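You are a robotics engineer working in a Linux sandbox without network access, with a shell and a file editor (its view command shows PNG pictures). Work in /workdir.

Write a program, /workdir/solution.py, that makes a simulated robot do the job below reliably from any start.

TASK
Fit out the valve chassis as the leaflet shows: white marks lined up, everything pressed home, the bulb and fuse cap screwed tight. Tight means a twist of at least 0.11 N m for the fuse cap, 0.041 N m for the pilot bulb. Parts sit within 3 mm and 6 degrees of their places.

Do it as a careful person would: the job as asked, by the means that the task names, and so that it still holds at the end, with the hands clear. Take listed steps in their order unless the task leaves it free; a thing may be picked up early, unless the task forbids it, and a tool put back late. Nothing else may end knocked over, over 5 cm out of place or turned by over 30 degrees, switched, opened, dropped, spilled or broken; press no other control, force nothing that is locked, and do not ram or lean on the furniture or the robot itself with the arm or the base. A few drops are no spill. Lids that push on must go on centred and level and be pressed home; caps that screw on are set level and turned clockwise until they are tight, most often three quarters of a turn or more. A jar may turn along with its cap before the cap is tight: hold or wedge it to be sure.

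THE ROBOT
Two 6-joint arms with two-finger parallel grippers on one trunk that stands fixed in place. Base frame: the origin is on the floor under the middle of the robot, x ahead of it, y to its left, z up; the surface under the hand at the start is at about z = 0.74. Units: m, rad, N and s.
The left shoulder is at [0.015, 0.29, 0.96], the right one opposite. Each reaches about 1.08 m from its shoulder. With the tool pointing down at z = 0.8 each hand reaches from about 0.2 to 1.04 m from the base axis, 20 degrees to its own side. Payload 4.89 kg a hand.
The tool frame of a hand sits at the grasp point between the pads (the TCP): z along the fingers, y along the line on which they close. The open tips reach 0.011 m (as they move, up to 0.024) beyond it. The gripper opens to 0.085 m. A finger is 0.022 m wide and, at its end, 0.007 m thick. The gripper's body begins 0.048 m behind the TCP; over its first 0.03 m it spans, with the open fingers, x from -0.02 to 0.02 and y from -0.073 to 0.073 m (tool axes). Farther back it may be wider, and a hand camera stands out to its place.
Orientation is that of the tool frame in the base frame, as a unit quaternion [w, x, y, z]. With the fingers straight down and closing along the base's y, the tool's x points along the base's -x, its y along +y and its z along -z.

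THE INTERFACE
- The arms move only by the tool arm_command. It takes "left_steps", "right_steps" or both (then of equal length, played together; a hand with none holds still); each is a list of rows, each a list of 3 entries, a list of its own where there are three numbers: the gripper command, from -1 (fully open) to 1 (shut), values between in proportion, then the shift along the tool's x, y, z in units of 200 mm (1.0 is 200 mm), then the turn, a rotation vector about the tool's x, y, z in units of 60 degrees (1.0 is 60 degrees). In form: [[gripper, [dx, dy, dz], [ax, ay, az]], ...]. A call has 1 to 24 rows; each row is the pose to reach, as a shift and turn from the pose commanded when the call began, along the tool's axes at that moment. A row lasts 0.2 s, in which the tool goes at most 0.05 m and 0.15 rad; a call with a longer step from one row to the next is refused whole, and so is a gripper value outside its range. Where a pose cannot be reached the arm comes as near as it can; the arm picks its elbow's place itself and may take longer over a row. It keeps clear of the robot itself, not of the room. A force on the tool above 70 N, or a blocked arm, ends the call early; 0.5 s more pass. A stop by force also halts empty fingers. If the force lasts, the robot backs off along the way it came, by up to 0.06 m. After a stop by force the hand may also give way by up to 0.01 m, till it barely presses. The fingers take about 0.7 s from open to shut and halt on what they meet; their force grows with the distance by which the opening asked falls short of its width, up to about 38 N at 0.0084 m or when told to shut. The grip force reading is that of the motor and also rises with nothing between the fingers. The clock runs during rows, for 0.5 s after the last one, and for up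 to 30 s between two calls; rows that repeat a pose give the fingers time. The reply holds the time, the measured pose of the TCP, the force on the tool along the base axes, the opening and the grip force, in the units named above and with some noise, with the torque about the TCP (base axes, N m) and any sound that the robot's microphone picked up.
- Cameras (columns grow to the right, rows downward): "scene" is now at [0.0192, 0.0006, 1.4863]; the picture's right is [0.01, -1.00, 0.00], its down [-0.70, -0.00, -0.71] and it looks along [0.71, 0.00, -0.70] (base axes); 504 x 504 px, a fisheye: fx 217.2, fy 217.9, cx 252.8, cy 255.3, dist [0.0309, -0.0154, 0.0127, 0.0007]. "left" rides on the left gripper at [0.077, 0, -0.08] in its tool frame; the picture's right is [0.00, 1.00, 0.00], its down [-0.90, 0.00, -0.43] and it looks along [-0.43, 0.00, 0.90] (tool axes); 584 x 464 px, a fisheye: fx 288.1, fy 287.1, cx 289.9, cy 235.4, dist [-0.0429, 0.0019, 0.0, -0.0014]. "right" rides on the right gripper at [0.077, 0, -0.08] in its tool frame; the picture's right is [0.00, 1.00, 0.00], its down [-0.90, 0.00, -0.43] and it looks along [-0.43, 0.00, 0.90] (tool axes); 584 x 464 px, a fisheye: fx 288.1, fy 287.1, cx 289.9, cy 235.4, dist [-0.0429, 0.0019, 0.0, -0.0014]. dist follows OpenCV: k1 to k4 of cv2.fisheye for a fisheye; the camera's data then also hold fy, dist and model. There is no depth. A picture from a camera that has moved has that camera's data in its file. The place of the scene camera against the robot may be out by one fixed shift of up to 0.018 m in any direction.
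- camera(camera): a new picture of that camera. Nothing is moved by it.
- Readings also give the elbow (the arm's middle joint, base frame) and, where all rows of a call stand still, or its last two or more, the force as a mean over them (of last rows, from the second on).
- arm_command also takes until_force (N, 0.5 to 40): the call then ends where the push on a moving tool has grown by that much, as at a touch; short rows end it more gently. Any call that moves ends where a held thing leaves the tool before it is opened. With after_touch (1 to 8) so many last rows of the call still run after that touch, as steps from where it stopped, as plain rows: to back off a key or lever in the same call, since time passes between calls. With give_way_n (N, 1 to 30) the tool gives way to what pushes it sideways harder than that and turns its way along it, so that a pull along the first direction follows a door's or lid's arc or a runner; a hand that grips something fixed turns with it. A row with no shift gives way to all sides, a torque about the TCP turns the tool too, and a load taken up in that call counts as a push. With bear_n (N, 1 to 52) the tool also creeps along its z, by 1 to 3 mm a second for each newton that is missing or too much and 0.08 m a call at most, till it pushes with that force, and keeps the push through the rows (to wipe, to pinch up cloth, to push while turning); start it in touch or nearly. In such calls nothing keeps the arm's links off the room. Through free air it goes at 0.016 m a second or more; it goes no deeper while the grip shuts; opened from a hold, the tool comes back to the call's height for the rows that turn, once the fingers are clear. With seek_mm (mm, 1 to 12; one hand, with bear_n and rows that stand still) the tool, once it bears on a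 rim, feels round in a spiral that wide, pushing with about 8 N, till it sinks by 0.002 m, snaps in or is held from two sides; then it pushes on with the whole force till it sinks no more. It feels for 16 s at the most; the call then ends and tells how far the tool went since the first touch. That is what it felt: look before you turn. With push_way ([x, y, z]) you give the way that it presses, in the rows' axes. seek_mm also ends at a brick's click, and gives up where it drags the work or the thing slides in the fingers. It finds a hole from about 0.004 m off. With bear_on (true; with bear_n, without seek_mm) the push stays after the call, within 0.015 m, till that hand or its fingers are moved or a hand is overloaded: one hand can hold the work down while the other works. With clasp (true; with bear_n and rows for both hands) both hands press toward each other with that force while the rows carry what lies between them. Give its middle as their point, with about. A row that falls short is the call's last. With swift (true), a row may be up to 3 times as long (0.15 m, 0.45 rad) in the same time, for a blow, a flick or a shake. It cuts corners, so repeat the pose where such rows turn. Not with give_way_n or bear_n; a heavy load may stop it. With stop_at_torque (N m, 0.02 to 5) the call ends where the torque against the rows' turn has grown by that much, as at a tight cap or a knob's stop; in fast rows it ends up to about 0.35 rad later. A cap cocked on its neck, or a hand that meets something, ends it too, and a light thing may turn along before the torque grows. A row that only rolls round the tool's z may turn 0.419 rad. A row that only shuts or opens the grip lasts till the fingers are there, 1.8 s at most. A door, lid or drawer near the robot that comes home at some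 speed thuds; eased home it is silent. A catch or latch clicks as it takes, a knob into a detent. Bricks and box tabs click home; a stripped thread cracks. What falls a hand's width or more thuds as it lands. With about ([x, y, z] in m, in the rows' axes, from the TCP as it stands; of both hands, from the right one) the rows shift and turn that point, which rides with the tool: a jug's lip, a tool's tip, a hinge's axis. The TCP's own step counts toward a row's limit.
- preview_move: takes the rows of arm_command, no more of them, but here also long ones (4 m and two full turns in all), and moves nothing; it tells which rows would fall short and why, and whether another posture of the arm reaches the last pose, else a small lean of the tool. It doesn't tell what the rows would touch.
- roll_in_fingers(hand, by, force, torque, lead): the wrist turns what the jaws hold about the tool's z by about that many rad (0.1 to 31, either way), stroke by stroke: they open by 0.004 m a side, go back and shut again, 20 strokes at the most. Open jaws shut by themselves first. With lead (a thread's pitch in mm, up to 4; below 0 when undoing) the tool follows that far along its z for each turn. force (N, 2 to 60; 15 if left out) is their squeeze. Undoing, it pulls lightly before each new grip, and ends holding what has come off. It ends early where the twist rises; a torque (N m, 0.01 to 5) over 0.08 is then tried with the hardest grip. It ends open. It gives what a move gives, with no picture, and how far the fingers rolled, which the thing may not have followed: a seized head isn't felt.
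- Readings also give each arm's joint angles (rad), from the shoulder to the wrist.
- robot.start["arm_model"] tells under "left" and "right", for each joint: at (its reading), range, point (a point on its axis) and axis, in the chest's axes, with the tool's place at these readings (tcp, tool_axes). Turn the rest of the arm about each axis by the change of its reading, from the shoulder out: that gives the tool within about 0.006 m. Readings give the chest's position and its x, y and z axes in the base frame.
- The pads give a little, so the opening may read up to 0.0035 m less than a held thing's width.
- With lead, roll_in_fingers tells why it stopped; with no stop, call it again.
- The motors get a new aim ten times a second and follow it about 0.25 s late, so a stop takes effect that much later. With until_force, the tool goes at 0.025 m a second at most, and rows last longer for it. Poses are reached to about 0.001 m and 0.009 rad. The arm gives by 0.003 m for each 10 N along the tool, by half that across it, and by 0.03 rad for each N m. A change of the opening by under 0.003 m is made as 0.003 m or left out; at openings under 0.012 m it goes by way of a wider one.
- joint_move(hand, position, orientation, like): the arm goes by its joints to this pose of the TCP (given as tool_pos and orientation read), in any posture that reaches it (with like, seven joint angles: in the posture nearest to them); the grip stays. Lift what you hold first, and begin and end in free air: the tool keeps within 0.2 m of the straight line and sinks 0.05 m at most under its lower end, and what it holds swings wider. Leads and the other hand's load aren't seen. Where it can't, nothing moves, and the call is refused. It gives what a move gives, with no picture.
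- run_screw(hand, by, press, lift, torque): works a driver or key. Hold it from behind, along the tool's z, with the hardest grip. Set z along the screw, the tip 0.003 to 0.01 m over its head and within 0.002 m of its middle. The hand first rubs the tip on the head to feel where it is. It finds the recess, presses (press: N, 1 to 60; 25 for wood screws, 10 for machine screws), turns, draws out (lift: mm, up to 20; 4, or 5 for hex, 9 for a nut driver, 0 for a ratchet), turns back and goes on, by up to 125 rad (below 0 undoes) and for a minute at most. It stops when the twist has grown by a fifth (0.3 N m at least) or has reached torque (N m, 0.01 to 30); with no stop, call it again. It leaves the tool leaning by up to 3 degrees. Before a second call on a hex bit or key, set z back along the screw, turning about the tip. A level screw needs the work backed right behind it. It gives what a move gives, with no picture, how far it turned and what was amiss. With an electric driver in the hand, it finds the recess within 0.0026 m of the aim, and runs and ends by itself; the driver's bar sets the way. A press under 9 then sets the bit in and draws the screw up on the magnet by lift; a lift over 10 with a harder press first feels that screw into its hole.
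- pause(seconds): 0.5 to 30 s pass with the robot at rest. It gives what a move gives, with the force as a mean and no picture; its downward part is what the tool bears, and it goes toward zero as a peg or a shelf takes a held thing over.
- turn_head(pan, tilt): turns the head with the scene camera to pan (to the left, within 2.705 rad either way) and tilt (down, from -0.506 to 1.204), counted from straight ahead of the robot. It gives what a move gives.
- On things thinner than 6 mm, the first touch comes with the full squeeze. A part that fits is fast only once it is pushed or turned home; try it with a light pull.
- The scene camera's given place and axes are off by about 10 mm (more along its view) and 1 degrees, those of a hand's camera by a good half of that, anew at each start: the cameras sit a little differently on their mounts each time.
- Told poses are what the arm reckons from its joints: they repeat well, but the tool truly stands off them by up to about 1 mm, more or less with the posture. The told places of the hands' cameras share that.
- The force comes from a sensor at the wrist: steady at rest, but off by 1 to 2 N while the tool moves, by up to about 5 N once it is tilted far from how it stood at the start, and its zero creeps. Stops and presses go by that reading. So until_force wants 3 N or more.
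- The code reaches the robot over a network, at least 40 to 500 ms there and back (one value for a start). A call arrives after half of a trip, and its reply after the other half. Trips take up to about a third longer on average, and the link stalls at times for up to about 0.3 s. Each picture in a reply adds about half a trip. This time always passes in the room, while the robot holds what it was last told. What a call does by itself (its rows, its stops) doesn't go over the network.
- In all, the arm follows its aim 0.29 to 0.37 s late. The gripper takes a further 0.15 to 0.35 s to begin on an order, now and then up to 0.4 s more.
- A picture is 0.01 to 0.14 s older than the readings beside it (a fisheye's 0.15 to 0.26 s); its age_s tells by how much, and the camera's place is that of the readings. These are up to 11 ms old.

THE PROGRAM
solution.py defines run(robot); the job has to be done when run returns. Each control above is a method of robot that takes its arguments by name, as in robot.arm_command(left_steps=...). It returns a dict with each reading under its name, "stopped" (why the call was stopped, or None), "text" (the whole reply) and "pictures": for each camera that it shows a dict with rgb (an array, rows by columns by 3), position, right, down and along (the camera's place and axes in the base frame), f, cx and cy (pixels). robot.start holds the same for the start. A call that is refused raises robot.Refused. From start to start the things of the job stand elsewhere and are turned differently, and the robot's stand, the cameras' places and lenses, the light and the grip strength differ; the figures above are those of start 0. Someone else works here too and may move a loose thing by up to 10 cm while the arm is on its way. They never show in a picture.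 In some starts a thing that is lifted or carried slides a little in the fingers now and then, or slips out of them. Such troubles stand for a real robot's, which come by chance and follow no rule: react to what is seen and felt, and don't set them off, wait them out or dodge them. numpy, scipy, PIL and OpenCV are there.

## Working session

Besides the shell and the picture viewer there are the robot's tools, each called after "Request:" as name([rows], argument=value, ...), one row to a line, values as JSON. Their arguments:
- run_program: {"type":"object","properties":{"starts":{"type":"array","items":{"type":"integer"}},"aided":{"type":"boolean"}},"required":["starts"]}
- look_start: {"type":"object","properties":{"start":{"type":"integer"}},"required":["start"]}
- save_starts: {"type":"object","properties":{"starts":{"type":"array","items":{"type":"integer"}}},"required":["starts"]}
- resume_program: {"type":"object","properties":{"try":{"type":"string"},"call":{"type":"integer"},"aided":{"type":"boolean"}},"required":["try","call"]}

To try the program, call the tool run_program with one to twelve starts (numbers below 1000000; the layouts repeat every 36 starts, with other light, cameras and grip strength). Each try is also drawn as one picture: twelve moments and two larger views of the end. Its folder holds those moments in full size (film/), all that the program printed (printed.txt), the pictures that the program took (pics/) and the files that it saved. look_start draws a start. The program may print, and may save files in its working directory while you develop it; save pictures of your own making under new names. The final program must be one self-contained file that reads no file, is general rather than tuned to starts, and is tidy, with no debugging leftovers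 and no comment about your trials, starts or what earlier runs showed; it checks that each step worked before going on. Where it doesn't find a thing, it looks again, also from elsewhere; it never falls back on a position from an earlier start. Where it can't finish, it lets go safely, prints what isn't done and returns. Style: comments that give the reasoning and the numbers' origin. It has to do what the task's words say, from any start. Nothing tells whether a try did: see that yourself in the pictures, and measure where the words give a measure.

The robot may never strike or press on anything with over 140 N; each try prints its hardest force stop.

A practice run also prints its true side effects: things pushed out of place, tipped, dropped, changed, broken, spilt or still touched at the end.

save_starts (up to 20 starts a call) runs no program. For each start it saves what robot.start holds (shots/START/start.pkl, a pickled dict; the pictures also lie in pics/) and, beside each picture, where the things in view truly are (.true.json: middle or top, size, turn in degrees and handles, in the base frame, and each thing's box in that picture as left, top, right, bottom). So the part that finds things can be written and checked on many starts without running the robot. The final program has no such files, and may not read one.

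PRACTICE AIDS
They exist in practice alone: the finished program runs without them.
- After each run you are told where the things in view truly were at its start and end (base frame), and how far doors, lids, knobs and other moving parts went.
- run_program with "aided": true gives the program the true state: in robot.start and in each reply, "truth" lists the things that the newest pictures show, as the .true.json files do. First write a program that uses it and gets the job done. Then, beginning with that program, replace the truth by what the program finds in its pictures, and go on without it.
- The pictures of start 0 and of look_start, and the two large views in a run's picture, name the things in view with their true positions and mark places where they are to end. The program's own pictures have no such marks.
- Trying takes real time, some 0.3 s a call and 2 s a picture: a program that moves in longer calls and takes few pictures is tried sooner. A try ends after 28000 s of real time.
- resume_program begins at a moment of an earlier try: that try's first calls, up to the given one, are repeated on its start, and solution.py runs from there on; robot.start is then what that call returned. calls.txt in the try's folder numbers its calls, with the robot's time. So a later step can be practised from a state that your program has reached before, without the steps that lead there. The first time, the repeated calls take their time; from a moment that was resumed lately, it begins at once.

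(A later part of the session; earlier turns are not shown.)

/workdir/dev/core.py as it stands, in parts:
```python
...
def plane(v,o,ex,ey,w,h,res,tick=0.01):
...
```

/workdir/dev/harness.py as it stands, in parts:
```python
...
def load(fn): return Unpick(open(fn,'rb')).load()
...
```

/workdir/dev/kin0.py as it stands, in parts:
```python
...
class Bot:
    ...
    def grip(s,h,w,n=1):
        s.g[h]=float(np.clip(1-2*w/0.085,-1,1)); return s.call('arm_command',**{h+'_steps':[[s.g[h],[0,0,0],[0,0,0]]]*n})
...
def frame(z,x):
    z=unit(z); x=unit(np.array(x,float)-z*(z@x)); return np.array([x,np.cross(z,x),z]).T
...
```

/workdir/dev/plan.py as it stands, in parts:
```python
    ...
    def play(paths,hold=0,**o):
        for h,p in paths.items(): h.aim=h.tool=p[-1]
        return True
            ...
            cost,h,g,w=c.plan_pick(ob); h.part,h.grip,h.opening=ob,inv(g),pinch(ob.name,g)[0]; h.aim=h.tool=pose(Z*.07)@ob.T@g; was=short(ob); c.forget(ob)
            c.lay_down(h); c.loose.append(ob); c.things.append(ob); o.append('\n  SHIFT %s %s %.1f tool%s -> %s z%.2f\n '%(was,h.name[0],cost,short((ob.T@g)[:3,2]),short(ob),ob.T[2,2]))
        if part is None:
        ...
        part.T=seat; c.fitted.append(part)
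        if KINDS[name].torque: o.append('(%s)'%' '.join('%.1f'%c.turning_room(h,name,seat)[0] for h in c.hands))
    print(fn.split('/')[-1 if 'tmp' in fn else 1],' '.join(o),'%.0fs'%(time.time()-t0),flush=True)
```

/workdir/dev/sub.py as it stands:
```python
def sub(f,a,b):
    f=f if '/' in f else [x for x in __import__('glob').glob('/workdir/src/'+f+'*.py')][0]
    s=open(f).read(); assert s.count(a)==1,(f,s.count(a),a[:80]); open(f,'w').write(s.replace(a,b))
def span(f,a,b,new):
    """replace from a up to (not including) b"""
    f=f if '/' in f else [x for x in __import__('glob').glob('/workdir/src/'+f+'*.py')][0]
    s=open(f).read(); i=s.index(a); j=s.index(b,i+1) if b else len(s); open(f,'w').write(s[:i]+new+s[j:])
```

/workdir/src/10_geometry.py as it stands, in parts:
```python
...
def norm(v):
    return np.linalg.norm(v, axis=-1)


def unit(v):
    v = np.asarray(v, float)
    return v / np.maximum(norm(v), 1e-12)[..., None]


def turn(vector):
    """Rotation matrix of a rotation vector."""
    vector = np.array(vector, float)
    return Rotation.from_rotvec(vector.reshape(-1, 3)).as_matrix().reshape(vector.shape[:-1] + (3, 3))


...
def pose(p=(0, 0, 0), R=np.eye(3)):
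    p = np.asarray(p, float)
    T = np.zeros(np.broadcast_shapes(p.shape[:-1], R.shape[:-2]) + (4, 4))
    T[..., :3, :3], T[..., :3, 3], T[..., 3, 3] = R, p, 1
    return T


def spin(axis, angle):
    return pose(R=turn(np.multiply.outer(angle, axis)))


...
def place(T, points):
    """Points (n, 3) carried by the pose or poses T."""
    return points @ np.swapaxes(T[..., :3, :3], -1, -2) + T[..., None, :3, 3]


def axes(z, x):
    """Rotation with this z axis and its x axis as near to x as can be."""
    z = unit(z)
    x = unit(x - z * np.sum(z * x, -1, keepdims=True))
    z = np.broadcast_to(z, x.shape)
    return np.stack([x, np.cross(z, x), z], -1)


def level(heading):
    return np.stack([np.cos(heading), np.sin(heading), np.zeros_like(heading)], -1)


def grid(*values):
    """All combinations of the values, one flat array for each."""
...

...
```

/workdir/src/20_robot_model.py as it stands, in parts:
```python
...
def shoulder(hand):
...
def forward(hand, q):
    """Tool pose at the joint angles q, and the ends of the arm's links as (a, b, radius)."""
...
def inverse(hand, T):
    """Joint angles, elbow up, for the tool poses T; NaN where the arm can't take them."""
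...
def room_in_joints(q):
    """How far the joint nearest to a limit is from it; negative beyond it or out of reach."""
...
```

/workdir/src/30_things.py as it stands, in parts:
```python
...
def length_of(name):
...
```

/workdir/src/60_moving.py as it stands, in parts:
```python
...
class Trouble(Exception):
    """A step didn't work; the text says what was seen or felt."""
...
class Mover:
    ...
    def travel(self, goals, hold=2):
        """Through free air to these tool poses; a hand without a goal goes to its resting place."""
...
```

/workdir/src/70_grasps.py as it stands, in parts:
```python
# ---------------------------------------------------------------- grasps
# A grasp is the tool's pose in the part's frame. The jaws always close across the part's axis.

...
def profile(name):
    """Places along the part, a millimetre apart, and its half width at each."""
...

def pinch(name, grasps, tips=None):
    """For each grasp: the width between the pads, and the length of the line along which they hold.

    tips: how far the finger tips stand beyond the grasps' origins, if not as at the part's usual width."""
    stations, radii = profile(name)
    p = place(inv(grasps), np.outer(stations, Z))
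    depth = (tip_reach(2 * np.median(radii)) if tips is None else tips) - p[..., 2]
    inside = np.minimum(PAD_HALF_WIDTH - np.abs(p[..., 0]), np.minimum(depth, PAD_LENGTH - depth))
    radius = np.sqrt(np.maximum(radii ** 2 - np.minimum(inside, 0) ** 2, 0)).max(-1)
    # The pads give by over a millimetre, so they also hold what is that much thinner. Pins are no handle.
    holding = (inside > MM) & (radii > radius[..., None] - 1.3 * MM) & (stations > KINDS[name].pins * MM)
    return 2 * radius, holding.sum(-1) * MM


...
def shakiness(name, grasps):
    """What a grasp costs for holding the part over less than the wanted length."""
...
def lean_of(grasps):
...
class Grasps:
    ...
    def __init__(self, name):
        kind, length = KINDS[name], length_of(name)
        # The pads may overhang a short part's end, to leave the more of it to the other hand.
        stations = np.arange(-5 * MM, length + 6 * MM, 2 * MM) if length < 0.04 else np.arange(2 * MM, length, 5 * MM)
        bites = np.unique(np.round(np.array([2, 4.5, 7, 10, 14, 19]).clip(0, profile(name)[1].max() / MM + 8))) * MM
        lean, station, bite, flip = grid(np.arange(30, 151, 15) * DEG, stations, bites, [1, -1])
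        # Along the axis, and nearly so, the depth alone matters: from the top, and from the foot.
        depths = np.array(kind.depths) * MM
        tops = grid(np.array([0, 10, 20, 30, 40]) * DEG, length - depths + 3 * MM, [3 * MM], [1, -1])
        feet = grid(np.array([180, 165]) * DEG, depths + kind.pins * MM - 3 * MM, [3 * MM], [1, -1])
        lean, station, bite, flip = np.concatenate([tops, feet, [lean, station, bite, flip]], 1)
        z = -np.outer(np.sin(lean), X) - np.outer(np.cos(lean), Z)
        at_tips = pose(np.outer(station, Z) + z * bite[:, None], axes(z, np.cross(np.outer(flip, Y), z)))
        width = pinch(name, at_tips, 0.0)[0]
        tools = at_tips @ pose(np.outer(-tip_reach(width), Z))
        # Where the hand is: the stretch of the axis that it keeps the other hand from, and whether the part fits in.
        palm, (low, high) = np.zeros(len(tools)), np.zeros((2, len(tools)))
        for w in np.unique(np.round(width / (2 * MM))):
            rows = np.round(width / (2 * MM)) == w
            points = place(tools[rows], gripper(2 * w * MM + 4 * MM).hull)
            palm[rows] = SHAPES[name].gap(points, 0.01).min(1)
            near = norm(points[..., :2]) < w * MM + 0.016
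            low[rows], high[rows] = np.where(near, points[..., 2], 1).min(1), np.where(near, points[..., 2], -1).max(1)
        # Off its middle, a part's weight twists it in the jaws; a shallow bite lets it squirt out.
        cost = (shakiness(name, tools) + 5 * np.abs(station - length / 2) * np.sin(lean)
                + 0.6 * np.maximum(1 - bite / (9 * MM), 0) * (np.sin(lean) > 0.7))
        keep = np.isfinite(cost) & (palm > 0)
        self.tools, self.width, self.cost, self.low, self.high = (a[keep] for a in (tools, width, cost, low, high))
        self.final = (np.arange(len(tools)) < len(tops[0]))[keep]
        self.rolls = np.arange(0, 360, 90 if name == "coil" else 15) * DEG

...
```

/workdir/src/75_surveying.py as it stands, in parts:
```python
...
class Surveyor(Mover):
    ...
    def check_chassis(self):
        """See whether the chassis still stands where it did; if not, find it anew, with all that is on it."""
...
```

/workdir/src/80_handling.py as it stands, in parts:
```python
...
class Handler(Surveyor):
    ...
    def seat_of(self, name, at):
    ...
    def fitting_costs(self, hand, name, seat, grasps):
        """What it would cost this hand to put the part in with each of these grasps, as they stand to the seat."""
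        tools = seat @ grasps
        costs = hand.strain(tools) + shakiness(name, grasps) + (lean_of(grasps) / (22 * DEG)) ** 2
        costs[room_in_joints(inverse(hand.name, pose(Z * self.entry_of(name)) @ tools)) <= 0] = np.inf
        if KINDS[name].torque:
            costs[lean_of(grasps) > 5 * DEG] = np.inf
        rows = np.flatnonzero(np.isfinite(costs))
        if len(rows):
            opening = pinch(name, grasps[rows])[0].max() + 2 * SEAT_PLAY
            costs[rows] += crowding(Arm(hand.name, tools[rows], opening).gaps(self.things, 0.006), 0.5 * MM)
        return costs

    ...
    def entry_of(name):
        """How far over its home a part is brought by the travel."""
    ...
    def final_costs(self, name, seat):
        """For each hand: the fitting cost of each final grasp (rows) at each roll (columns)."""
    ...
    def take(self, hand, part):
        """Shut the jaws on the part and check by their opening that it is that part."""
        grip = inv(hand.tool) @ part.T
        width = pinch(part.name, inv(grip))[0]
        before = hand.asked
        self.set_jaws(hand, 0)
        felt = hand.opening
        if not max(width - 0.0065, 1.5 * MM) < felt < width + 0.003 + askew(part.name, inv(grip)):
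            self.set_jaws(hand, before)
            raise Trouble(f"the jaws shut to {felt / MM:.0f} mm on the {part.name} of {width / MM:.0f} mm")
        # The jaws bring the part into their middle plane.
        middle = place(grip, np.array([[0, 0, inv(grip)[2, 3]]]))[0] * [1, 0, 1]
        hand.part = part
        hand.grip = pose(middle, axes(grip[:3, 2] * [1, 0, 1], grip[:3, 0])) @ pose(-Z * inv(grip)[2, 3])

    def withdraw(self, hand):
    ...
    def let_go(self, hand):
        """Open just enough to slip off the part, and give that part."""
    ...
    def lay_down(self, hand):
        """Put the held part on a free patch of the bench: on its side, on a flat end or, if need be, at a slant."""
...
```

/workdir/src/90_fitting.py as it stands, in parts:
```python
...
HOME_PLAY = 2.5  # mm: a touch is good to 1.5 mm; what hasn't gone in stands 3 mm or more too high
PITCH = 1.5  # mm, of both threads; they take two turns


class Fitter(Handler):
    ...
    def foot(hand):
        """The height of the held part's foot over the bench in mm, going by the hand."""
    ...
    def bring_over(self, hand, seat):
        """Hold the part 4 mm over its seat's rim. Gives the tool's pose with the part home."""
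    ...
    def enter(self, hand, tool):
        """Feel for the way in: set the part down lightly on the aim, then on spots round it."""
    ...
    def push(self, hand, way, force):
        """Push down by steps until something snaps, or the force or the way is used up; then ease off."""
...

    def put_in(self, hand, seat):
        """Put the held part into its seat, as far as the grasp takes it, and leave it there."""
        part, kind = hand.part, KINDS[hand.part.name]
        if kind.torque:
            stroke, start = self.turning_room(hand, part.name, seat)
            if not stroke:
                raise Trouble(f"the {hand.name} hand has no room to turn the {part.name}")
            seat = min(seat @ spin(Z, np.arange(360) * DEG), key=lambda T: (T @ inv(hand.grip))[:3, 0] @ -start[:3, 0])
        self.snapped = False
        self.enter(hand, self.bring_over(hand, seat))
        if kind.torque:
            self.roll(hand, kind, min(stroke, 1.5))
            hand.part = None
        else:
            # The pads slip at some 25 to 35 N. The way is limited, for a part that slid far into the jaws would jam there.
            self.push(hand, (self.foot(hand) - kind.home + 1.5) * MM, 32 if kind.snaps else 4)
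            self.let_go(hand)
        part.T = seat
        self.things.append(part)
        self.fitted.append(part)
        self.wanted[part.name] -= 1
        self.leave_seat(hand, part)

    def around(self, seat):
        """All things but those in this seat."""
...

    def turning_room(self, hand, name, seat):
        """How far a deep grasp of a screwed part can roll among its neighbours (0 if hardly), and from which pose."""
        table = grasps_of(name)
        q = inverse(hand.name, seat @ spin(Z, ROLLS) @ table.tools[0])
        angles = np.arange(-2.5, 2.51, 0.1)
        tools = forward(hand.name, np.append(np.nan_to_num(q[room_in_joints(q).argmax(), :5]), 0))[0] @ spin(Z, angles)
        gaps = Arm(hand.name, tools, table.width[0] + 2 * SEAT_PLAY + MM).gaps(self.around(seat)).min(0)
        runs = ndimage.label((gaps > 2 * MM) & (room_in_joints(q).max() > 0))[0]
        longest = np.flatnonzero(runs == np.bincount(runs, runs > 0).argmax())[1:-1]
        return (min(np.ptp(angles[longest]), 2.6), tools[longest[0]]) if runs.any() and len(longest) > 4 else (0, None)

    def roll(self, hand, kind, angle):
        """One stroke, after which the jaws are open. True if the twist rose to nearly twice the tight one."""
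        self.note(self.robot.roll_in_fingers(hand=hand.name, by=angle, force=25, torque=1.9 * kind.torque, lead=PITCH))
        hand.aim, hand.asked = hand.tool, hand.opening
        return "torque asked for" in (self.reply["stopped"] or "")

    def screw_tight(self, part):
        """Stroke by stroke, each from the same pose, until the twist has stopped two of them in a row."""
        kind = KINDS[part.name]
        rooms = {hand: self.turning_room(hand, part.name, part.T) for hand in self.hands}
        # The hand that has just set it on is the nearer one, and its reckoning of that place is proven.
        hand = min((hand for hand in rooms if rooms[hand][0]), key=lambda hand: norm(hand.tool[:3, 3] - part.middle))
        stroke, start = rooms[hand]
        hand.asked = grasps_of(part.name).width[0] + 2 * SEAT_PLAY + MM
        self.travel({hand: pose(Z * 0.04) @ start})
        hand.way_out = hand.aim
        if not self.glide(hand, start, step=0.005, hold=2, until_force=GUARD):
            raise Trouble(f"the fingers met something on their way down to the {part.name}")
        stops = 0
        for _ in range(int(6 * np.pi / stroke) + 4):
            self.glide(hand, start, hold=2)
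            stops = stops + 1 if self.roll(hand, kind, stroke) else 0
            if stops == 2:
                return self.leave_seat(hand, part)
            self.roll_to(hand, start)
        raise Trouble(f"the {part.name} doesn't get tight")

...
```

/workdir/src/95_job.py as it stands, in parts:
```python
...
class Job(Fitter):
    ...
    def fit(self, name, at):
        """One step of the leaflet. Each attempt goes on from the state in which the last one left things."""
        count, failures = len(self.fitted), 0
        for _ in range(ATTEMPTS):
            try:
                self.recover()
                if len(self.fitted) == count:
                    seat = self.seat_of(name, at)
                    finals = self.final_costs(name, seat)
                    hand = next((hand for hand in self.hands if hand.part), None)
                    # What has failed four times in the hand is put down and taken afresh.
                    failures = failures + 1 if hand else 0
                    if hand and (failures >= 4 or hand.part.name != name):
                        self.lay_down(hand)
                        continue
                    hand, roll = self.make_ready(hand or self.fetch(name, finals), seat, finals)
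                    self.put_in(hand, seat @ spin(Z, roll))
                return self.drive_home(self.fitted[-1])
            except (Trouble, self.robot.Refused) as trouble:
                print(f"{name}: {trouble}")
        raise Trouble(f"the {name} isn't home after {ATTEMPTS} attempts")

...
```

```bash
cd /workdir && cat src/75_surveying.py src/55_in_hand.py
```

```text
# ---------------------------------------------------------------- keeping track of the bench

class Surveyor(Mover):
    """Finds the bench and what is on it, and keeps that knowledge fresh."""

    def __init__(self, robot):
        super().__init__(robot)
        self.chassis, self.ground = None, None
        self.loose, self.fitted = [], []  # parts that lie about, and those on the chassis; all are in things as well
        self.wanted = Counter(name for name, _ in JOB)  # how many of each kind aren't fitted yet

    def forget(self, part):
        self.loose.remove(part)
        self.things.remove(part)

    def on_chassis(self, points):
        return self.ground.under(points) > BENCH_TOP + (DECK - 5) * MM

    def get_bearings(self):
        """Find the bench, the chassis and the leaflet from well in front of where things stand."""
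        views = [self.view_of(hand, self.robot.start["pictures"][hand.name]) for hand in self.hands]
        for x, y, z in ((0.52, 0.17, 1.05), (0.55, 0.35, 1.12), (0.6, 0.17, 1.15)):
            self.travel({h: pose([x, y * SIDE[h.name], z], axes(X / 5 - Z, -X)) for h in self.hands})
            views += [self.look(hand) for hand in self.hands]
            bench = find_bench(views)
            if bench is None:
                continue
            things = [bench]
            for name in ("chassis", "leaflet"):
                things.append(find_furniture([Sight(v, things) for v in views], Ground(things), name))
                if things[-1] is None:
                    break
            else:
                self.chassis, things[2].shape, self.things = things[1], LEAFLET_STAND, things
                return views
        raise Trouble("the chassis and the leaflet aren't both to be seen")

    def rolled_views(self, hand):
        """Views of the chassis for finding a camera's mount.

        Four differ by a roll of the wrist alone, which shows where the camera is from the tool's
        axis. Two more, over the chassis's ends, tell a turned camera from a turned chassis."""
        centre = self.chassis.T[:3, 3] + Z * (SOCKET_TOP + 5) * MM
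        slant, heading, distance = grid(np.arange(0, 41, 10) * DEG, np.arange(12) * 30 * DEG, [0.125, 0.16])
        away = level(heading) * np.sin(slant)[:, None] + np.outer(np.cos(slant), Z)
        q = inverse(hand.name, pose(centre + away * distance[:, None], axes(-away, -X)))
        q = np.repeat(q[:, None], 4, 1)
        q[..., 5] = np.array([-135, -45, 45, 135]) * DEG
        tools = forward(hand.name, np.nan_to_num(q, nan=3.0))[0]
        best = first_good(ranked(hand.strain(tools).mean(1) + slant + distance), lambda batch: np.array(
            [hand.at(T).gaps(self.things, 0.04).min() > 0.035 for T in tools[batch]]), batch=1)
        if best is None:
            raise Trouble(f"the {hand.name} hand can't get over the chassis")
        self.travel({hand: tools[best, 0]})
        views = [self.look(hand)]
        for tool in tools[best, 1:]:
            self.roll_to(hand, tool)
            views.append(self.look(hand))
        for end in (-0.12, 0.12):
            views += self.look_at({hand: centre + end * self.chassis.T[:3, 0] + Z * 0.01}, 0.2)
        return views

    def roll_to(self, hand, tool):
        """Rows that only roll may be three times as long as others."""
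        angle = turn_of(inv(hand.aim) @ tool)[2]
        count = int(abs(angle) / 0.35) + 1
        if not self.play({hand: hand.aim @ spin(Z, angle * np.arange(1, count + 1) / count)}, hold=2):
            raise Trouble("stopped in a roll: " + self.halt)

    def look_at(self, points, distance, **wishes):
        """A view of each hand's point; both at once where the arms leave each other room."""
        goals = {hand: self.vantage(hand, point, distance, **wishes)[1] for hand, point in points.items()}
        goals = {hand: T for hand, T in goals.items() if T is not None}
        together = len(goals) == 2 and self.clearance([goals[h][None] for h in self.hands])[0] > 0.012
        views = []
        for group in [goals] if together else [{hand: T} for hand, T in goals.items()]:
            self.travel(group)
            views += [self.look(hand) for hand in group]
        return views

    def calibrate_cameras(self, earlier):
        """Find each camera's true mount, and bring both arms to one frame: that of the chassis they both see."""
        seen, views = {}, list(earlier)
        for hand in self.hands:
            for _ in range(3):
                own = self.rolled_views(hand)
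                mount, seen[hand], support = calibrate(own, self.chassis)
                if support.mean() > 0.68:
                    break
                self.chassis.T = self.chassis_in(own).T
            else:
                raise Trouble(f"the {hand.name} camera's pictures don't fit the chassis")
            hand.mount, self.chassis.T, views = mount, seen[hand], views + own
        self.chassis.T = between(*seen.values(), [0.5])[0]
        self.chassis.T[2, 3] = BENCH_TOP
        for hand in self.hands:
            hand.offset = self.chassis.T[:3, 3] - seen[hand][:3, 3]
            hand.aim = pose(hand.offset) @ hand.aim
            for view in views:
                if view.hand == hand.name:
                    view.camera = pose(hand.offset) @ view.tool @ hand.mount
        return views

    def chassis_in(self, views):
        things = [t for t in self.things if t.name in ("bench", "leaflet")]
        chassis = find_furniture([Sight(v, things) for v in views], Ground(things), "chassis")
        if chassis is None:
            raise Trouble("the chassis isn't to be seen")
        return chassis

    def check_chassis(self):
        """See whether the chassis still stands where it did; if not, find it anew, with all that is on it."""
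        hand = next(hand for hand in self.hands if not hand.part)
        views = []
        for end in (-0.1, 0.1):
            views += self.look_at({hand: place(self.chassis.T, np.array([[end, -0.03, 0.05]]))[0]}, 0.3, things=[])
        T, support = fitted_upright(views, self.chassis, self.things)
        if support < 0.45:
            found = self.chassis_in(views)
            carried = [Thing(t.name, t.shape, found.T @ inv(self.chassis.T) @ t.T) for t in self.fitted]
            T, support = fitted_upright(views, found, carried)
        if support < 0.45:
            raise Trouble("the chassis can't be made out")
        move = T @ inv(self.chassis.T)
        if norm(T[:3, 3] - self.chassis.T[:3, 3]) > 2 * MM or norm(turn_of(move)) > 0.7 * DEG:
            for thing in [self.chassis] + self.fitted:
                thing.T = move @ thing.T
            self.ground = Ground(self.things)

    def sweep(self, shift=(0, 0)):
        """Views from above of all the bench within reach of the chassis: they overlap by about half."""
        centre = self.chassis.T[:3, 3] + [*shift, 0.01]
        views = []
        for x, y in ((-0.15, 0.17), (-0.13, 0.4), (0.03, 0.42), (0.17, 0.4), (0.17, 0.22), (0.02, 0.22), (0.15, 0.06)):
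            views += self.look_at({h: centre + [x, y * SIDE[h.name], 0] for h in self.hands}, 0.25)
        return views

    def survey(self):
        views = self.calibrate_cameras(self.get_bearings())
        close = self.sweep()
        self.things[0] = find_bench(views[:4] + close) or self.things[0]
        sights = [Sight(v, self.things) for v in close + views[-12::2]]
        for name in ("rack", "board"):
            thing = find_furniture(sights, Ground(self.things[:2]), name)
            if thing:
                thing.T = fitted_upright([s.view for s in sights if norm(s.eye - thing.middle) < 0.33], thing,
                                         self.things)[0]
                self.things.append(thing)
                for sight in sights:
                    sight.add(thing, 0.5 * MM)
        self.ground = Ground(self.things)
        self.find_missing(sights)

    def find_missing(self, sights, near=None):
        held = [hand.part for hand in self.hands if hand.part]
        missing = self.wanted - Counter(part.name for part in self.loose + held)
        for name in CLUES:
            if missing[name]:
                found = find_parts(sights, self.ground, name, missing[name], near)
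                self.loose += found
                self.things += found

    def refresh(self, views, point, radius=0.11):
        """Check the loose parts near the point against fresh views; look there for those that are missing."""
        near = [part for name in CLUES for part in self.loose
                if part.name == name and norm(part.middle - point) < radius]
        sights = [Sight(v, [t for t in self.things if t not in near]) for v in views]
        for part in near:
            # A part that these views hardly show is left as it was; so is a leaning one that is still there.
            find = weighed(sights, part.name, part.T)
            if find.pixels > 0.12 * part.shape.skin[3] * (290 / 0.2) ** 2:
                if lies_plainly(part.name, self.ground, part.T):
                    find = weighed(sights, part.name, adjusted(sights, self.ground, part.name, part.T, 0.5, 600, True))
                if find.worth < 0.5:
                    self.forget(part)
                    continue
                part.T = find.T
            for sight in sights:
                sight.add(part, 1.5 * MM)
        self.find_missing(sights, (point, radius + 0.1))

    def look_over(self, point):
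        """Look at a place on the bench from two sides, and take in what lies there now."""
        point, views = np.append(point[:2], self.ground.under(point) + 0.02), []
        hand = self.hands[int(point[1] < 0)]
        hand = self.other(hand) if hand.part else hand
        for _ in range(2):
            views += self.look_at({hand: point}, 0.24, shun=[v.camera[:3, 3] for v in views], things=[])
        if views:
            self.refresh(views, point, 0.17)

    def search(self):
        """Go over the whole bench again, from other places than before, and find all loose parts anew."""
        views = self.sweep(RANDOM.uniform(-0.06, 0.06, 2))
        for part in list(self.loose):
            self.forget(part)
        self.find_missing([Sight(v, self.things) for v in views])


# ---------------------------------------------------------------- a part in a hand

@lru_cache(maxsize=None)
def opaque(name):
    """The part without what takes its colour from what lies behind or around it."""
    return Shape(*[s for s in SHAPES[name].solids if s.colour not in EDGE_TRUST])


def grip_in(views, things, name, grip, spread):
    """The part's pose in the holding tool's frame, and the share of its edges that the views bear out.

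    The holder rolls between the views and the camera stays. So the pictures also tell how far the
    two arms' reckonings disagree, and that error drops out."""
    station = pose(Z * np.clip(inv(grip)[2, 3], 0, length_of(name)))

    def changed(grip, x):
        pivot = grip @ station
        return pose(x[..., :3] + pivot[:3, 3], turn(x[..., 3:6]) @ pivot[:3, :3]) @ inv(station)

    def by_edges(start):
        fit = fit_edges(views, SHAPES[name], lambda x, v: (pose(x[6:]) @ v.camera, v.holder @ changed(start, x)),
                        [2 * MM, 0.3 * MM, 2 * MM, 0.005, 0.04, 0.005] + [0.4 * MM] * 3, 3, (4, 3, 2, 1.5), 1.2 * MM)
        return changed(start, fit.x), fit.support.mean()

    sights = [Sight(v, things, with_room=True) for v in views]

    def value(x):
        return sum(merit([s], opaque(name), s.view.holder @ changed(grip, x), 500) for s in sights)

    # Between flat pads a part can slide along them and swing about the line on which they close.
    slides = spread * np.array([2.5 * MM, 0.2 * MM, 2.5 * MM, 0, 0.06, 0])
    return max([by_edges(grip)] + [by_edges(changed(grip, climb(value, np.zeros(6), slides, 7))) for _ in range(2)],
               key=lambda fit: fit[1])


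def as_seen(view, name, grip):
    """The held part's pose in the room, shifted to where this one view shows its outline."""
    T = view.holder @ grip
    fit = fit_edges([view], SHAPES[name], lambda x, v: (v.camera, pose(x) @ T), [0.5 * MM] * 3, 2, (3, 2, 1.5), 1.2 * MM)
    return pose(fit.x) @ T


def hole_contrast(view, name, grip, height):
    """How much darker the middle of the part's end at that height is than the ring round it (log)."""
    T, (middle, inner, outer) = as_seen(view, name, grip), KINDS[name].hole

    def brightness(radii):
        points = level(ROLLS)[:, None] * radii[:, None] * MM + Z * height
        return view.sample(view.pixels(place(inv(view.camera) @ T, points))).max(-1) + 6

    ring = brightness(np.linspace(inner, outer, 6)).max(1)
    return np.log(np.median(ring) / np.median(brightness(np.linspace(0, middle, 6)).max(1)))


def mark_scores(views, name, grip):
    """For each degree round the part's base: how much whiter than the base it is over the base's whole height."""
    band = SHAPES[name].solids[2]
    heights = band.T[2, 3] + (band.half[2] - 1.2 * MM) * np.linspace(-1, 1, 7)
    out = level((np.arange(360) - 90) * DEG)
    points = (out * band.radii[0])[None] + np.outer(heights, Z)[:, None]
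    total, count = np.zeros((2, 360))
    for view in views:
        T = as_seen(view, name, grip)
        eye, room = view.camera[:3, 3], place(T, points.reshape(-1, 3))
        uv = view.pixels(place(inv(view.camera), room))
        seen = (view.inside(uv) & unhidden(eye, room, [Thing(name, SHAPES[name], T)], view.body)).reshape(7, 360)
        facing = np.sum(unit((inv(T) @ view.camera)[:3, 3] - points[3]) * out, 1)
        usable = (seen.sum(0) >= 4) & (facing > 0.25)
        if usable.sum() < 25:
            continue
        # White is high in the weakest colour. Print leaves the base's ends bare, the mark doesn't.
        white = np.log(view.sample(uv.reshape(7, 360, 2)).min(-1) + 25)
        white = np.where(seen, white, np.inf).min(0)[usable]
        total[usable] += (white - np.median(white)) * facing[usable] ** 4
        count[usable] += facing[usable] ** 4
    return np.where(count > 0, total / np.maximum(count, 1e-9), np.nan)


def mark_in(views, name, grip):
    """The angle about the part's axis from its frame's -y to its white mark; None if that doesn't show."""
    scores = mark_scores(views, name, grip)
    # The stripe is about 12 degrees wide, with bare base on both sides.
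    inner = np.mean([np.roll(scores, k) for k in range(-3, 4)], 0)
    sides = np.maximum(*[np.mean([np.roll(scores, s * k) for k in range(11, 15)], 0) for s in (-1, 1)])
    stripe = np.nan_to_num(inner - sides, nan=-1.0)
    peak = stripe.argmax()
    if stripe[peak] < 0.35:
        return None
    around = np.arange(peak - 11, peak + 12)
    weights = np.clip(np.nan_to_num(scores[around % 360]) - sides[peak] - 0.3 * stripe[peak], 0, 0.4 * stripe[peak])
    angle = np.average(around, weights=weights)
    # A coil's mark is in the middle of one of its four faces.
    return (90 * round(angle / 90) if name == "coil" else angle) * DEG
```

View /workdir/tmp/a.png

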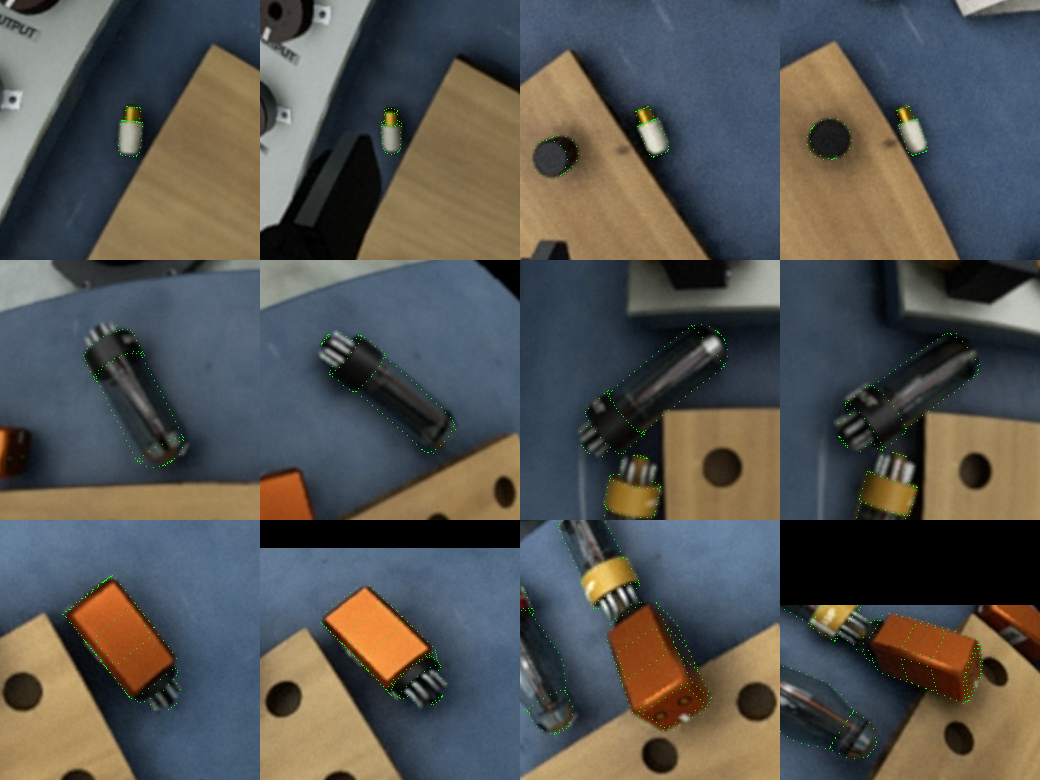

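```bash
cd /workdir && export OMP_NUM_THREADS=1 OPENBLAS_NUM_THREADS=1 && cat > tmp/t.py <<'E'
import sys,glob; sys.path.insert(0,'/workdir/dev')
from harness import *
fs={int(f[-8:-4]):f for f in glob.glob('tmp/st/*.pkl')}
for f in glob.glob('runs/022_start*/rec/*surveyed.pkl'): fs[int(f.split('/')[1].split('start')[1])]=f
for k in sorted(fs):
    c=load(fs[k]); T=c.chassis.T; o='%2d chassis %s yaw %4.0f'%(k,(T[:2,3]).round(3),np.degrees(np.arctan2(-T[1,1],-T[0,1])))
    for name,at in (('fuse cap',FUSE_HOLDER),('bulb',LAMP_HOLDER),('output valve',(124,66)),('rectifier',(-62,66))):
        seat=c.seat_of(name,at); g=grasps_of(name).tools[0]
        o+=' | %s %s'%(name[:4],seat[:2,3].round(2))
        for h in c.hands:
            q=inverse(h.name,seat@g); q2=inverse(h.name,pose(Z*c.entry_of(name))@seat@g); o+=' %.2f/%.2f'%(q[2],q2[2])
    print(o)
import pickle
s=pickle.load(open(glob.glob('shots/0/start.pkl')[0],'rb'))
print([ (j['range']) for j in s['arm_model']['left']['joints']] if 'joints' in s['arm_model']['left'] else s['arm_model']['left'])
E
python3 tmp/t.py
```

```text
 0 chassis [ 0.783 -0.07 ] yaw -180 | fuse [0.72 0.06] 1.31/1.27 1.04/0.99 | bulb [ 0.72 -0.  ] 1.19/1.15 1.20/1.16 | outp [ 0.85 -0.19] nan/nan 0.95/0.90 | rect [ 0.85 -0.01] 0.41/0.28 0.49/0.39
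 1 chassis [ 0.831 -0.121] yaw -179 | fuse [0.76 0.01] 1.02/0.97 0.98/0.94 | bulb [ 0.76 -0.05] 0.84/0.80 1.13/1.09 | outp [ 0.9  -0.24] nan/nan 0.74/0.67 | rect [ 0.9  -0.06] nan/nan 0.18/nan
 2 chassis [ 0.783 -0.02 ] yaw -180 | fuse [0.72 0.11] 1.40/1.36 0.87/0.82 | bulb [0.72 0.05] 1.29/1.26 1.07/1.03 | outp [ 0.85 -0.14] nan/nan 0.87/0.81 | rect [0.85 0.04] 0.62/0.54 0.02/nan
 3 chassis [0.68  0.024] yaw   90 | fuse [0.81 0.09] 1.01/0.97 0.38/0.25 | bulb [0.75 0.09] 1.26/1.23 0.79/0.75 | outp [ 0.56 -0.04] 1.55/1.51 1.73/1.68 | rect [ 0.74 -0.04] 0.95/0.90 1.16/1.12
 4 chassis [ 0.683 -0.069] yaw -180 | fuse [0.62 0.06] 1.63/1.59 1.38/1.34 | bulb [ 0.62 -0.  ] 1.51/1.48 1.52/1.49 | outp [ 0.75 -0.19] nan/nan 1.37/1.33 | rect [ 0.75 -0.01] 1.02/0.97 1.05/1.00
 5 chassis [0.733 0.03 ] yaw  180 | fuse [0.67 0.16] 1.64/1.60 0.90/0.85 | bulb [0.67 0.1 ] 1.55/1.52 1.11/1.08 | outp [ 0.8  -0.09] 0.35/0.17 1.02/0.97 | rect [0.8  0.09] 1.03/0.98 0.39/0.25
 6 chassis [ 0.748 -0.007] yaw  165 | fuse [0.72 0.13] 1.44/1.40 0.77/0.72 | bulb [0.7  0.08] 1.40/1.37 1.05/1.01 | outp [ 0.78 -0.14] nan/nan 1.19/1.14 | rect [0.83 0.04] 0.75/0.68 0.46/0.36
 7 chassis [ 0.733 -0.12 ] yaw  180 | fuse [0.67 0.01] 1.38/1.34 1.34/1.30 | bulb [ 0.67 -0.05] 1.24/1.21 1.47/1.44 | outp [ 0.8  -0.24] nan/nan 1.24/1.19 | rect [ 0.8  -0.06] 0.58/0.50 0.95/0.90
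 8 chassis [ 0.66  -0.067] yaw  170 | fuse [0.62 0.07] 1.65/1.62 1.35/1.31 | bulb [0.61 0.01] 1.57/1.54 1.52/1.49 | outp [ 0.7 -0.2] 0.43/0.30 1.54/1.49 | rect [ 0.74 -0.02] 1.05/1.00 1.13/1.09
 9 chassis [ 0.783 -0.12 ] yaw -180 | fuse [0.72 0.01] 1.21/1.17 1.17/1.13 | bulb [ 0.72 -0.05] 1.06/1.02 1.30/1.27 | outp [ 0.85 -0.24] nan/nan 1.02/0.97 | rect [ 0.85 -0.06] nan/nan 0.68/0.61
10 chassis [ 0.733 -0.02 ] yaw -180 | fuse [0.67 0.11] 1.57/1.53 1.08/1.03 | bulb [0.67 0.05] 1.46/1.43 1.25/1.22 | outp [ 0.8  -0.14] nan/nan 1.11/1.06 | rect [0.8  0.04] 0.92/0.86 0.65/0.58
11 chassis [0.633 0.03 ] yaw -180 | fuse [0.57 0.16] 1.93/1.88 1.24/1.20 | bulb [0.57 0.1 ] 1.84/1.81 1.41/1.39 | outp [ 0.7  -0.09] 0.96/0.90 1.41/1.36 | rect [0.7  0.09] 1.41/1.37 0.98/0.93
12 chassis [ 0.683 -0.02 ] yaw  180 | fuse [0.62 0.11] 1.71/1.68 1.24/1.20 | bulb [0.62 0.05] 1.61/1.58 1.40/1.38 | outp [ 0.75 -0.14] 0.47/0.35 1.31/1.26 | rect [0.75 0.04] 1.14/1.09 0.92/0.87
13 chassis [ 0.733 -0.12 ] yaw  180 | fuse [0.67 0.01] 1.38/1.34 1.34/1.30 | bulb [ 0.67 -0.05] 1.24/1.21 1.47/1.44 | outp [ 0.8  -0.24] nan/nan 1.24/1.19 | rect [ 0.8  -0.06] 0.58/0.50 0.96/0.90
14 chassis [ 0.761 -0.053] yaw   93 | fuse [0.89 0.02] 0.14/nan nan/nan | bulb [0.83 0.02] 0.74/0.69 0.62/0.57 | outp [ 0.64 -0.13] 1.08/1.03 1.64/1.59 | rect [ 0.83 -0.12] nan/nan 0.95/0.89
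15 chassis [ 0.733 -0.07 ] yaw  180 | fuse [0.67 0.06] 1.48/1.44 1.22/1.18 | bulb [ 0.67 -0.  ] 1.36/1.33 1.37/1.34 | outp [ 0.8  -0.19] nan/nan 1.18/1.13 | rect [ 0.8  -0.01] 0.77/0.71 0.82/0.76
16 chassis [ 0.64  -0.002] yaw -171 | fuse [0.56 0.11] 1.89/1.85 1.40/1.36 | bulb [0.56 0.05] 1.77/1.74 1.53/1.50 | outp [ 0.72 -0.11] 0.77/0.70 1.35/1.31 | rect [0.7  0.07] 1.38/1.34 1.06/1.01
17 chassis [0.733 0.03 ] yaw -180 | fuse [0.67 0.16] 1.64/1.60 0.90/0.85 | bulb [0.67 0.1 ] 1.55/1.52 1.11/1.08 | outp [ 0.8  -0.09] 0.35/0.17 1.02/0.97 | rect [0.8  0.09] 1.03/0.98 0.39/0.26
18 chassis [0.833 0.029] yaw  180 | fuse [0.77 0.16] 1.29/1.25 0.25/nan | bulb [0.77 0.1 ] 1.20/1.17 0.65/0.61 | outp [ 0.9  -0.09] nan/nan 0.35/0.18 | rect [0.9  0.09] 0.36/0.20 nan/nan
19 chassis [ 0.76 -0.02] yaw  170 | fuse [0.72 0.12] 1.42/1.38 0.84/0.78 | bulb [0.71 0.06] 1.35/1.32 1.08/1.04 | outp [ 0.8  -0.15] nan/nan 1.11/1.06 | rect [0.84 0.03] 0.68/0.61 0.42/0.30
{'at': [0.33545, 0.19251, 0.0, 1.57341, 1.76592, 1.57045, 0.33528], 'range': [[-2.96706, 2.96706], [-1.65806, 1.95477], [0.0, 0.0], [0.03491, 2.86234], [-1.15192, 4.76475], [-2.96706, 2.96706], [-3.05433, 3.05433]], 'point': [[0.06, 0.42, 0.0], [0.0146, 0.2897, 0.0], [0.0146, 0.2897, 0.0], [0.1345, 0.3866, 0.4172], [0.4976, 0.26, 0.3412], [0.4558, 0.1401, 0.3412], [0.5502, 0.1071, 0.2412]], 'axis': [[0.0, 0.0, -1.0], [0.3293, 0.9442, 0.0], [0.0, 0.0, 0.0], [0.3293, 0.9442, 0.0], [-0.3293, -0.9442, 0.0], [0.9442, -0.3293, 0.0001], [0.0, 0.0003, 1.0]], 'slides': [False, False, False, False, False, False, False], 'tcp': [0.5502, 0.1071, 0.0991], 'tool_axes': [[-1.0, 0.0002, 0.0], [0.0002, 1.0, -0.0003], [0.0, -0.0003, -1.0]]}
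```

```bash
cd /workdir && export OMP_NUM_THREADS=1 OPENBLAS_NUM_THREADS=1 && cat > tmp/e.py <<'E'
import sys; sys.path.insert(0,'/workdir/dev')
from sub import *
sub('70',"# A grasp is the tool's pose in the part's frame. The jaws always close across the part's axis.",
 "# A grasp is the tool's pose in the part's frame.")
sub('70','''def pinch(name, grasps, tips=None):''','''def endwise(grasps):
    """Whether the jaws close along the part's axis, not across it. That serves only to get it away from a wall."""
    return np.abs(grasps[..., 2, 1]) > 0.9


def pinch(name, grasps, tips=None):''')
sub('70',"    return 2 * radius, holding.sum(-1) * MM","    return np.where(endwise(grasps), length_of(name), 2 * radius), holding.sum(-1) * MM")
span('70',"        # The pads may overhang","        width = pinch(name, at_tips","""        short = length < 0.04
        # The pads may overhang a short part's end, to leave the more of it to the other hand.
        stations = np.arange(-5 * MM, length + 6 * MM, 2 * MM) if short else np.arange(2 * MM, length, 5 * MM)
        bites = np.unique(np.round(np.array([2, 4.5, 7, 10, 14, 19]).clip(0, profile(name)[1].max() / MM + 8))) * MM
        across = [0, np.pi], [0]
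        sides = grid(np.arange(30, 151, 15) * DEG, stations, bites, *across)
        # Along the axis, and nearly so, the depth alone matters: from the top, and from the foot.
        depths = np.array(kind.depths) * MM
        tops = grid(np.array([0, 10, 20, 30, 40]) * DEG, length - depths + 3 * MM, [3 * MM], *across)
        feet = grid(np.array([180, 165]) * DEG, depths + kind.pins * MM - 3 * MM, [3 * MM], *across)
        ends = grid([np.pi / 2], [length / 2] * short, bites[:2], [np.pi / 2, -np.pi / 2], np.arange(-6, 7, 3) * MM)
        lean, station, bite, twist, aside = np.concatenate([tops, feet, sides, ends], 1)
        z = -np.outer(np.sin(lean), X) - np.outer(np.cos(lean), Z)
        at_tips = pose(np.outer(station, Z) + z * bite[:, None] + np.outer(aside, Y), axes(z, np.cross(Y, z)))
        at_tips = at_tips @ spin(Z, twist)
""")
sub('70',"""        cost = (shakiness(name, tools) + 5 * np.abs(station - length / 2) * np.sin(lean)
""","""        cost = (shakiness(name, tools) + 5 * np.abs(station - length / 2) * np.sin(lean) + 50 * np.abs(aside)
""")
sub('80',"""        # The jaws bring the part into their middle plane.
        middle = place(grip, np.array([[0, 0, inv(grip)[2, 3]]]))[0] * [1, 0, 1]
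        hand.part = part
        hand.grip = pose(middle, axes(grip[:3, 2] * [1, 0, 1], grip[:3, 0])) @ pose(-Z * inv(grip)[2, 3])
""","""        hand.part, hand.grip = part, grip
        if not endwise(inv(grip)):
            # The jaws bring the part into their middle plane.
            middle = place(grip, np.array([[0, 0, inv(grip)[2, 3]]]))[0] * [1, 0, 1]
            hand.grip = pose(middle, axes(grip[:3, 2] * [1, 0, 1], grip[:3, 0])) @ pose(-Z * inv(grip)[2, 3])
""")
sub('80',"""            costs[lean_of(grasps) > 5 * DEG] = np.inf
""","""            costs += (lean_of(grasps) / (8 * DEG)) ** 2
""")
span('90',"        if kind.torque:\n            stroke, start","        part.T = seat\n","""        seat, stroke = self.first_stroke(hand, seat) if kind.torque else (seat, 0)
        self.snapped = False
        self.enter(hand, self.bring_over(hand, seat))
        if kind.torque:
            # A first turn about the part's own axis lets the thread take it while it is still held level.
            angles = np.arange(0.1, stroke, 0.1)
            screw = pose(-np.outer(0.5 + PITCH * angles / (2 * np.pi), Z) * MM) @ spin(Z, -angles)
            self.play({hand: hand.aim @ hand.grip @ screw @ inv(hand.grip)}, hold=2, stop_at_torque=0.15)
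        else:
            # The pads slip at some 25 to 35 N. The way is limited, for a part that slid far into the jaws would jam there.
            self.push(hand, (self.foot(hand) - kind.home + 1.5) * MM, 32 if kind.snaps else 4)
        self.let_go(hand)
""")
sub('90',"    def put_in(self","""    def first_stroke(self, hand, seat):
        \"\"\"The seat at a roll from which the held part can be turned clockwise, and by how much: up to a quarter turn.\"\"\"
        costs = self.fitting_costs(hand, hand.part.name, seat, spin(Z, ROLLS) @ inv(hand.grip))
        for steps in range(6, 0, -1):
            totals = np.sum([np.roll(costs, k) for k in range(steps + 1)], 0)
            if np.isfinite(totals.min()):
                return seat @ spin(Z, ROLLS[totals.argmin()]), ROLLS[steps]
        raise Trouble(f"the {hand.name} hand has no room to turn the {hand.part.name}")

    def put_in(self""")
span('90',"    def turning_room","    def roll(self","""    def turning_room(self, hand, part):
        \"\"\"How far a deep grasp of a screwed part can roll among its neighbours, from which pose, and at what lean.

        At the end of its reach the tool leans a little, which the pads' give takes up.\"\"\"
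        table = grasps_of(part.name)
        pivot = part.T @ pose(Z * (length_of(part.name) - KINDS[part.name].depths[0] * MM / 2))
        hinge = pivot[:3, :3].T @ unit(np.cross(pivot[:3, 3] - shoulder(hand.name), Z))
        angles = np.arange(-2.5, 2.51, 0.1)
        for lean in np.arange(0, 10, 1.5) * DEG:
            tools = pivot @ spin(hinge, lean) @ inv(pivot) @ part.T @ spin(Z, ROLLS) @ table.tools[0]
            if room_in_joints(inverse(hand.name, pose(Z * TURNING_LIFT) @ tools)).max() > 0.02:
                q = inverse(hand.name, tools[0])
                tools = forward(hand.name, np.append(q[:5], 0))[0] @ spin(Z, angles)
                gaps = Arm(hand.name, tools, table.width[0] + 2 * SEAT_PLAY + MM).gaps(self.around(part.T)).min(0)
                runs = ndimage.label(gaps > 2 * MM)[0]
                longest = np.flatnonzero((runs > 0) & (runs == np.bincount(runs, runs > 0).argmax()))[1:-1]
                if len(longest) > 4:
                    return min(np.ptp(angles[longest]), 2.6), tools[longest[0]], lean
        return None

""")
span('90',"        rooms = {hand: self.turning_room","        hand.asked = grasps_of","""        rooms = {hand: self.turning_room(hand, part) for hand in self.hands}
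        # Other things being equal, the hand that has just set it on: its reckoning of that place is proven.
        hand = min(filter(rooms.get, rooms), default=None,
                   key=lambda hand: rooms[hand][2] / DEG + norm(hand.tool[:3, 3] - part.middle))
        if hand is None:
            raise Trouble(f"no hand has room to turn the {part.name}")
        stroke, start, _ = rooms[hand]
""")
sub('90',"self.travel({hand: pose(Z * 0.04) @ start})","self.travel({hand: pose(Z * TURNING_LIFT) @ start})")
sub('90',"PITCH = 1.5  # mm, of both threads; they take two turns\n","PITCH = 1.5  # mm, of both threads; they take two turns\nTURNING_LIFT = 0.035  # the open jaws come down on a screwed part from this much higher\n")
sub('95',"""                    finals = self.final_costs(name, seat)
""","""                    finals = self.final_costs(name, seat)
                    if not np.isfinite(list(finals.values())).any():
                        self.check_chassis()
                        raise Trouble(f"no hand can get at the seat of the {name}")
""")
sub('dev/plan.py',"'%.1f'%c.turning_room(h,name,seat)[0] for h in c.hands","(lambda r:'%.1f/%.0f'%(r[0],r[2]/DEG) if r else '-')(c.turning_room(h,part)) for h in c.hands")
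sub('dev/plan.py',"            c.lay_down(h); c.loose","            try: c.lay_down(h)\n            except Trouble as e: o.append('TROUBLE %s'%e); h.part=None; ob.T=pose([.3,0,.9]); h.aim=h.tool=h.rest\n            c.loose")
E
python3 tmp/e.py && for s in 3 10 11 12 13 14 15 16 17 18 19; do cp runs/022_start$s/rec/*surveyed.pkl tmp/st/$(printf %04d $s).pkl; done; (python3 dev/plan.py tmp/st/0011.pkl tmp/st/0013.pkl & python3 dev/plan.py tmp/st/0014.pkl tmp/st/0018.pkl; wait)
```

```text
Traceback (most recent call last):
  File "/workdir/dev/plan.py", line 12, in <module>
    seat=c.seat_of(name,at); finals=c.final_costs(name,seat)
                                    ~~~~~~~~~~~~~^^^^^^^^^^^
  File "/workdir/src/80_handling.py", line 47, in final_costs
    table = grasps_of(name)
  File "/workdir/src/70_grasps.py", line 69, in __init__
    ends = grid([np.pi / 2], [length / 2] * short, bites[:2], [np.pi / 2, -np.pi / 2], np.arange(-6, 7, 3) * MM)
                             ~~~~~~~~~~~~~^~~~~~~
TypeError: can't multiply sequence by non-int of type 'numpy.bool'
Traceback (most recent call last):
  File "/workdir/dev/plan.py", line 12, in <module>
    seat=c.seat_of(name,at); finals=c.final_costs(name,seat)
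                                    ~~~~~~~~~~~~~^^^^^^^^^^^
  File "/workdir/src/80_handling.py", line 47, in final_costs
    table = grasps_of(name)
  File "/workdir/src/70_grasps.py", line 69, in __init__
    ends = grid([np.pi / 2], [length / 2] * short, bites[:2], [np.pi / 2, -np.pi / 2], np.arange(-6, 7, 3) * MM)
                             ~~~~~~~~~~~~~^~~~~~~
TypeError: can't multiply sequence by non-int of type 'numpy.bool'
```

```bash
cd /workdir && export OMP_NUM_THREADS=1 OPENBLAS_NUM_THREADS=1 && sed -i 's/\[length \/ 2\] \* short,/[length \/ 2] if short else [],/' src/70_grasps.py && (python3 dev/plan.py tmp/st/0011.pkl tmp/st/0013.pkl & python3 dev/plan.py tmp/st/0014.pkl tmp/st/0018.pkl; wait)
```

```text
0014.pkl L1.4 L1.4 L1.1 L1.2 L1.8 L1.6 L1.6 L1.2 L1.6 L1.7 R1.1 R1.1 
  SHIFT bulb[882.5, -299.1, 746.5] r 1.6 tool[-0.0, 0.0, -1.0] -> bulb[902.1, -548.4, 742.0] z0.00
  NONE:['bulb[902.1, -548.4, 742.0]'] (1.8/0 1.8/0) R0.8 R1.9 R1.9 (1.7/3 1.6/7) R0.1 R4.2 R0.1 28s
0011.pkl L1.3 L0.1 L1.1 L1.2 R1.6 R1.6 L1.6 L1.1 L1.1 R1.1 L1.1 R1.1 NONE:['bulb[651.1, -173.3, 746.1]'] (1.8/0 1.8/0) L0.5 L2.6 R0.1 (1.7/0 1.7/0) R0.1 R3.4 L0.1 31s
0018.pkl L2.6 R1.8 L1.4 R2.4 R1.6 L1.7 L1.8 L1.7 L1.1 R1.1 R1.2 R2.7 R2.7 (1.8/0 1.8/0) L0.8 R1.5 R1.9 (1.7/0 1.8/3) R0.1 R0.1 L0.1 33s
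0013.pkl R1.4 L1.5 L1.1 L1.1 L1.6 R1.6 TROUBLE no clear way for the arms 
  SHIFT coil[609.4, 217.5, 763.9] r 0.1 tool[0.87, -0.0, -0.5] -> coil[300.0, 0.0, 938.0] z1.00
  L1.7 L0.2 L2.2 R1.2 R1.3 R2.8 R2.4 (1.7/0 1.8/0) R1.4 R1.7 R0.2 (1.7/0 1.7/0) R0.2 R0.2 R0.2 41s
```

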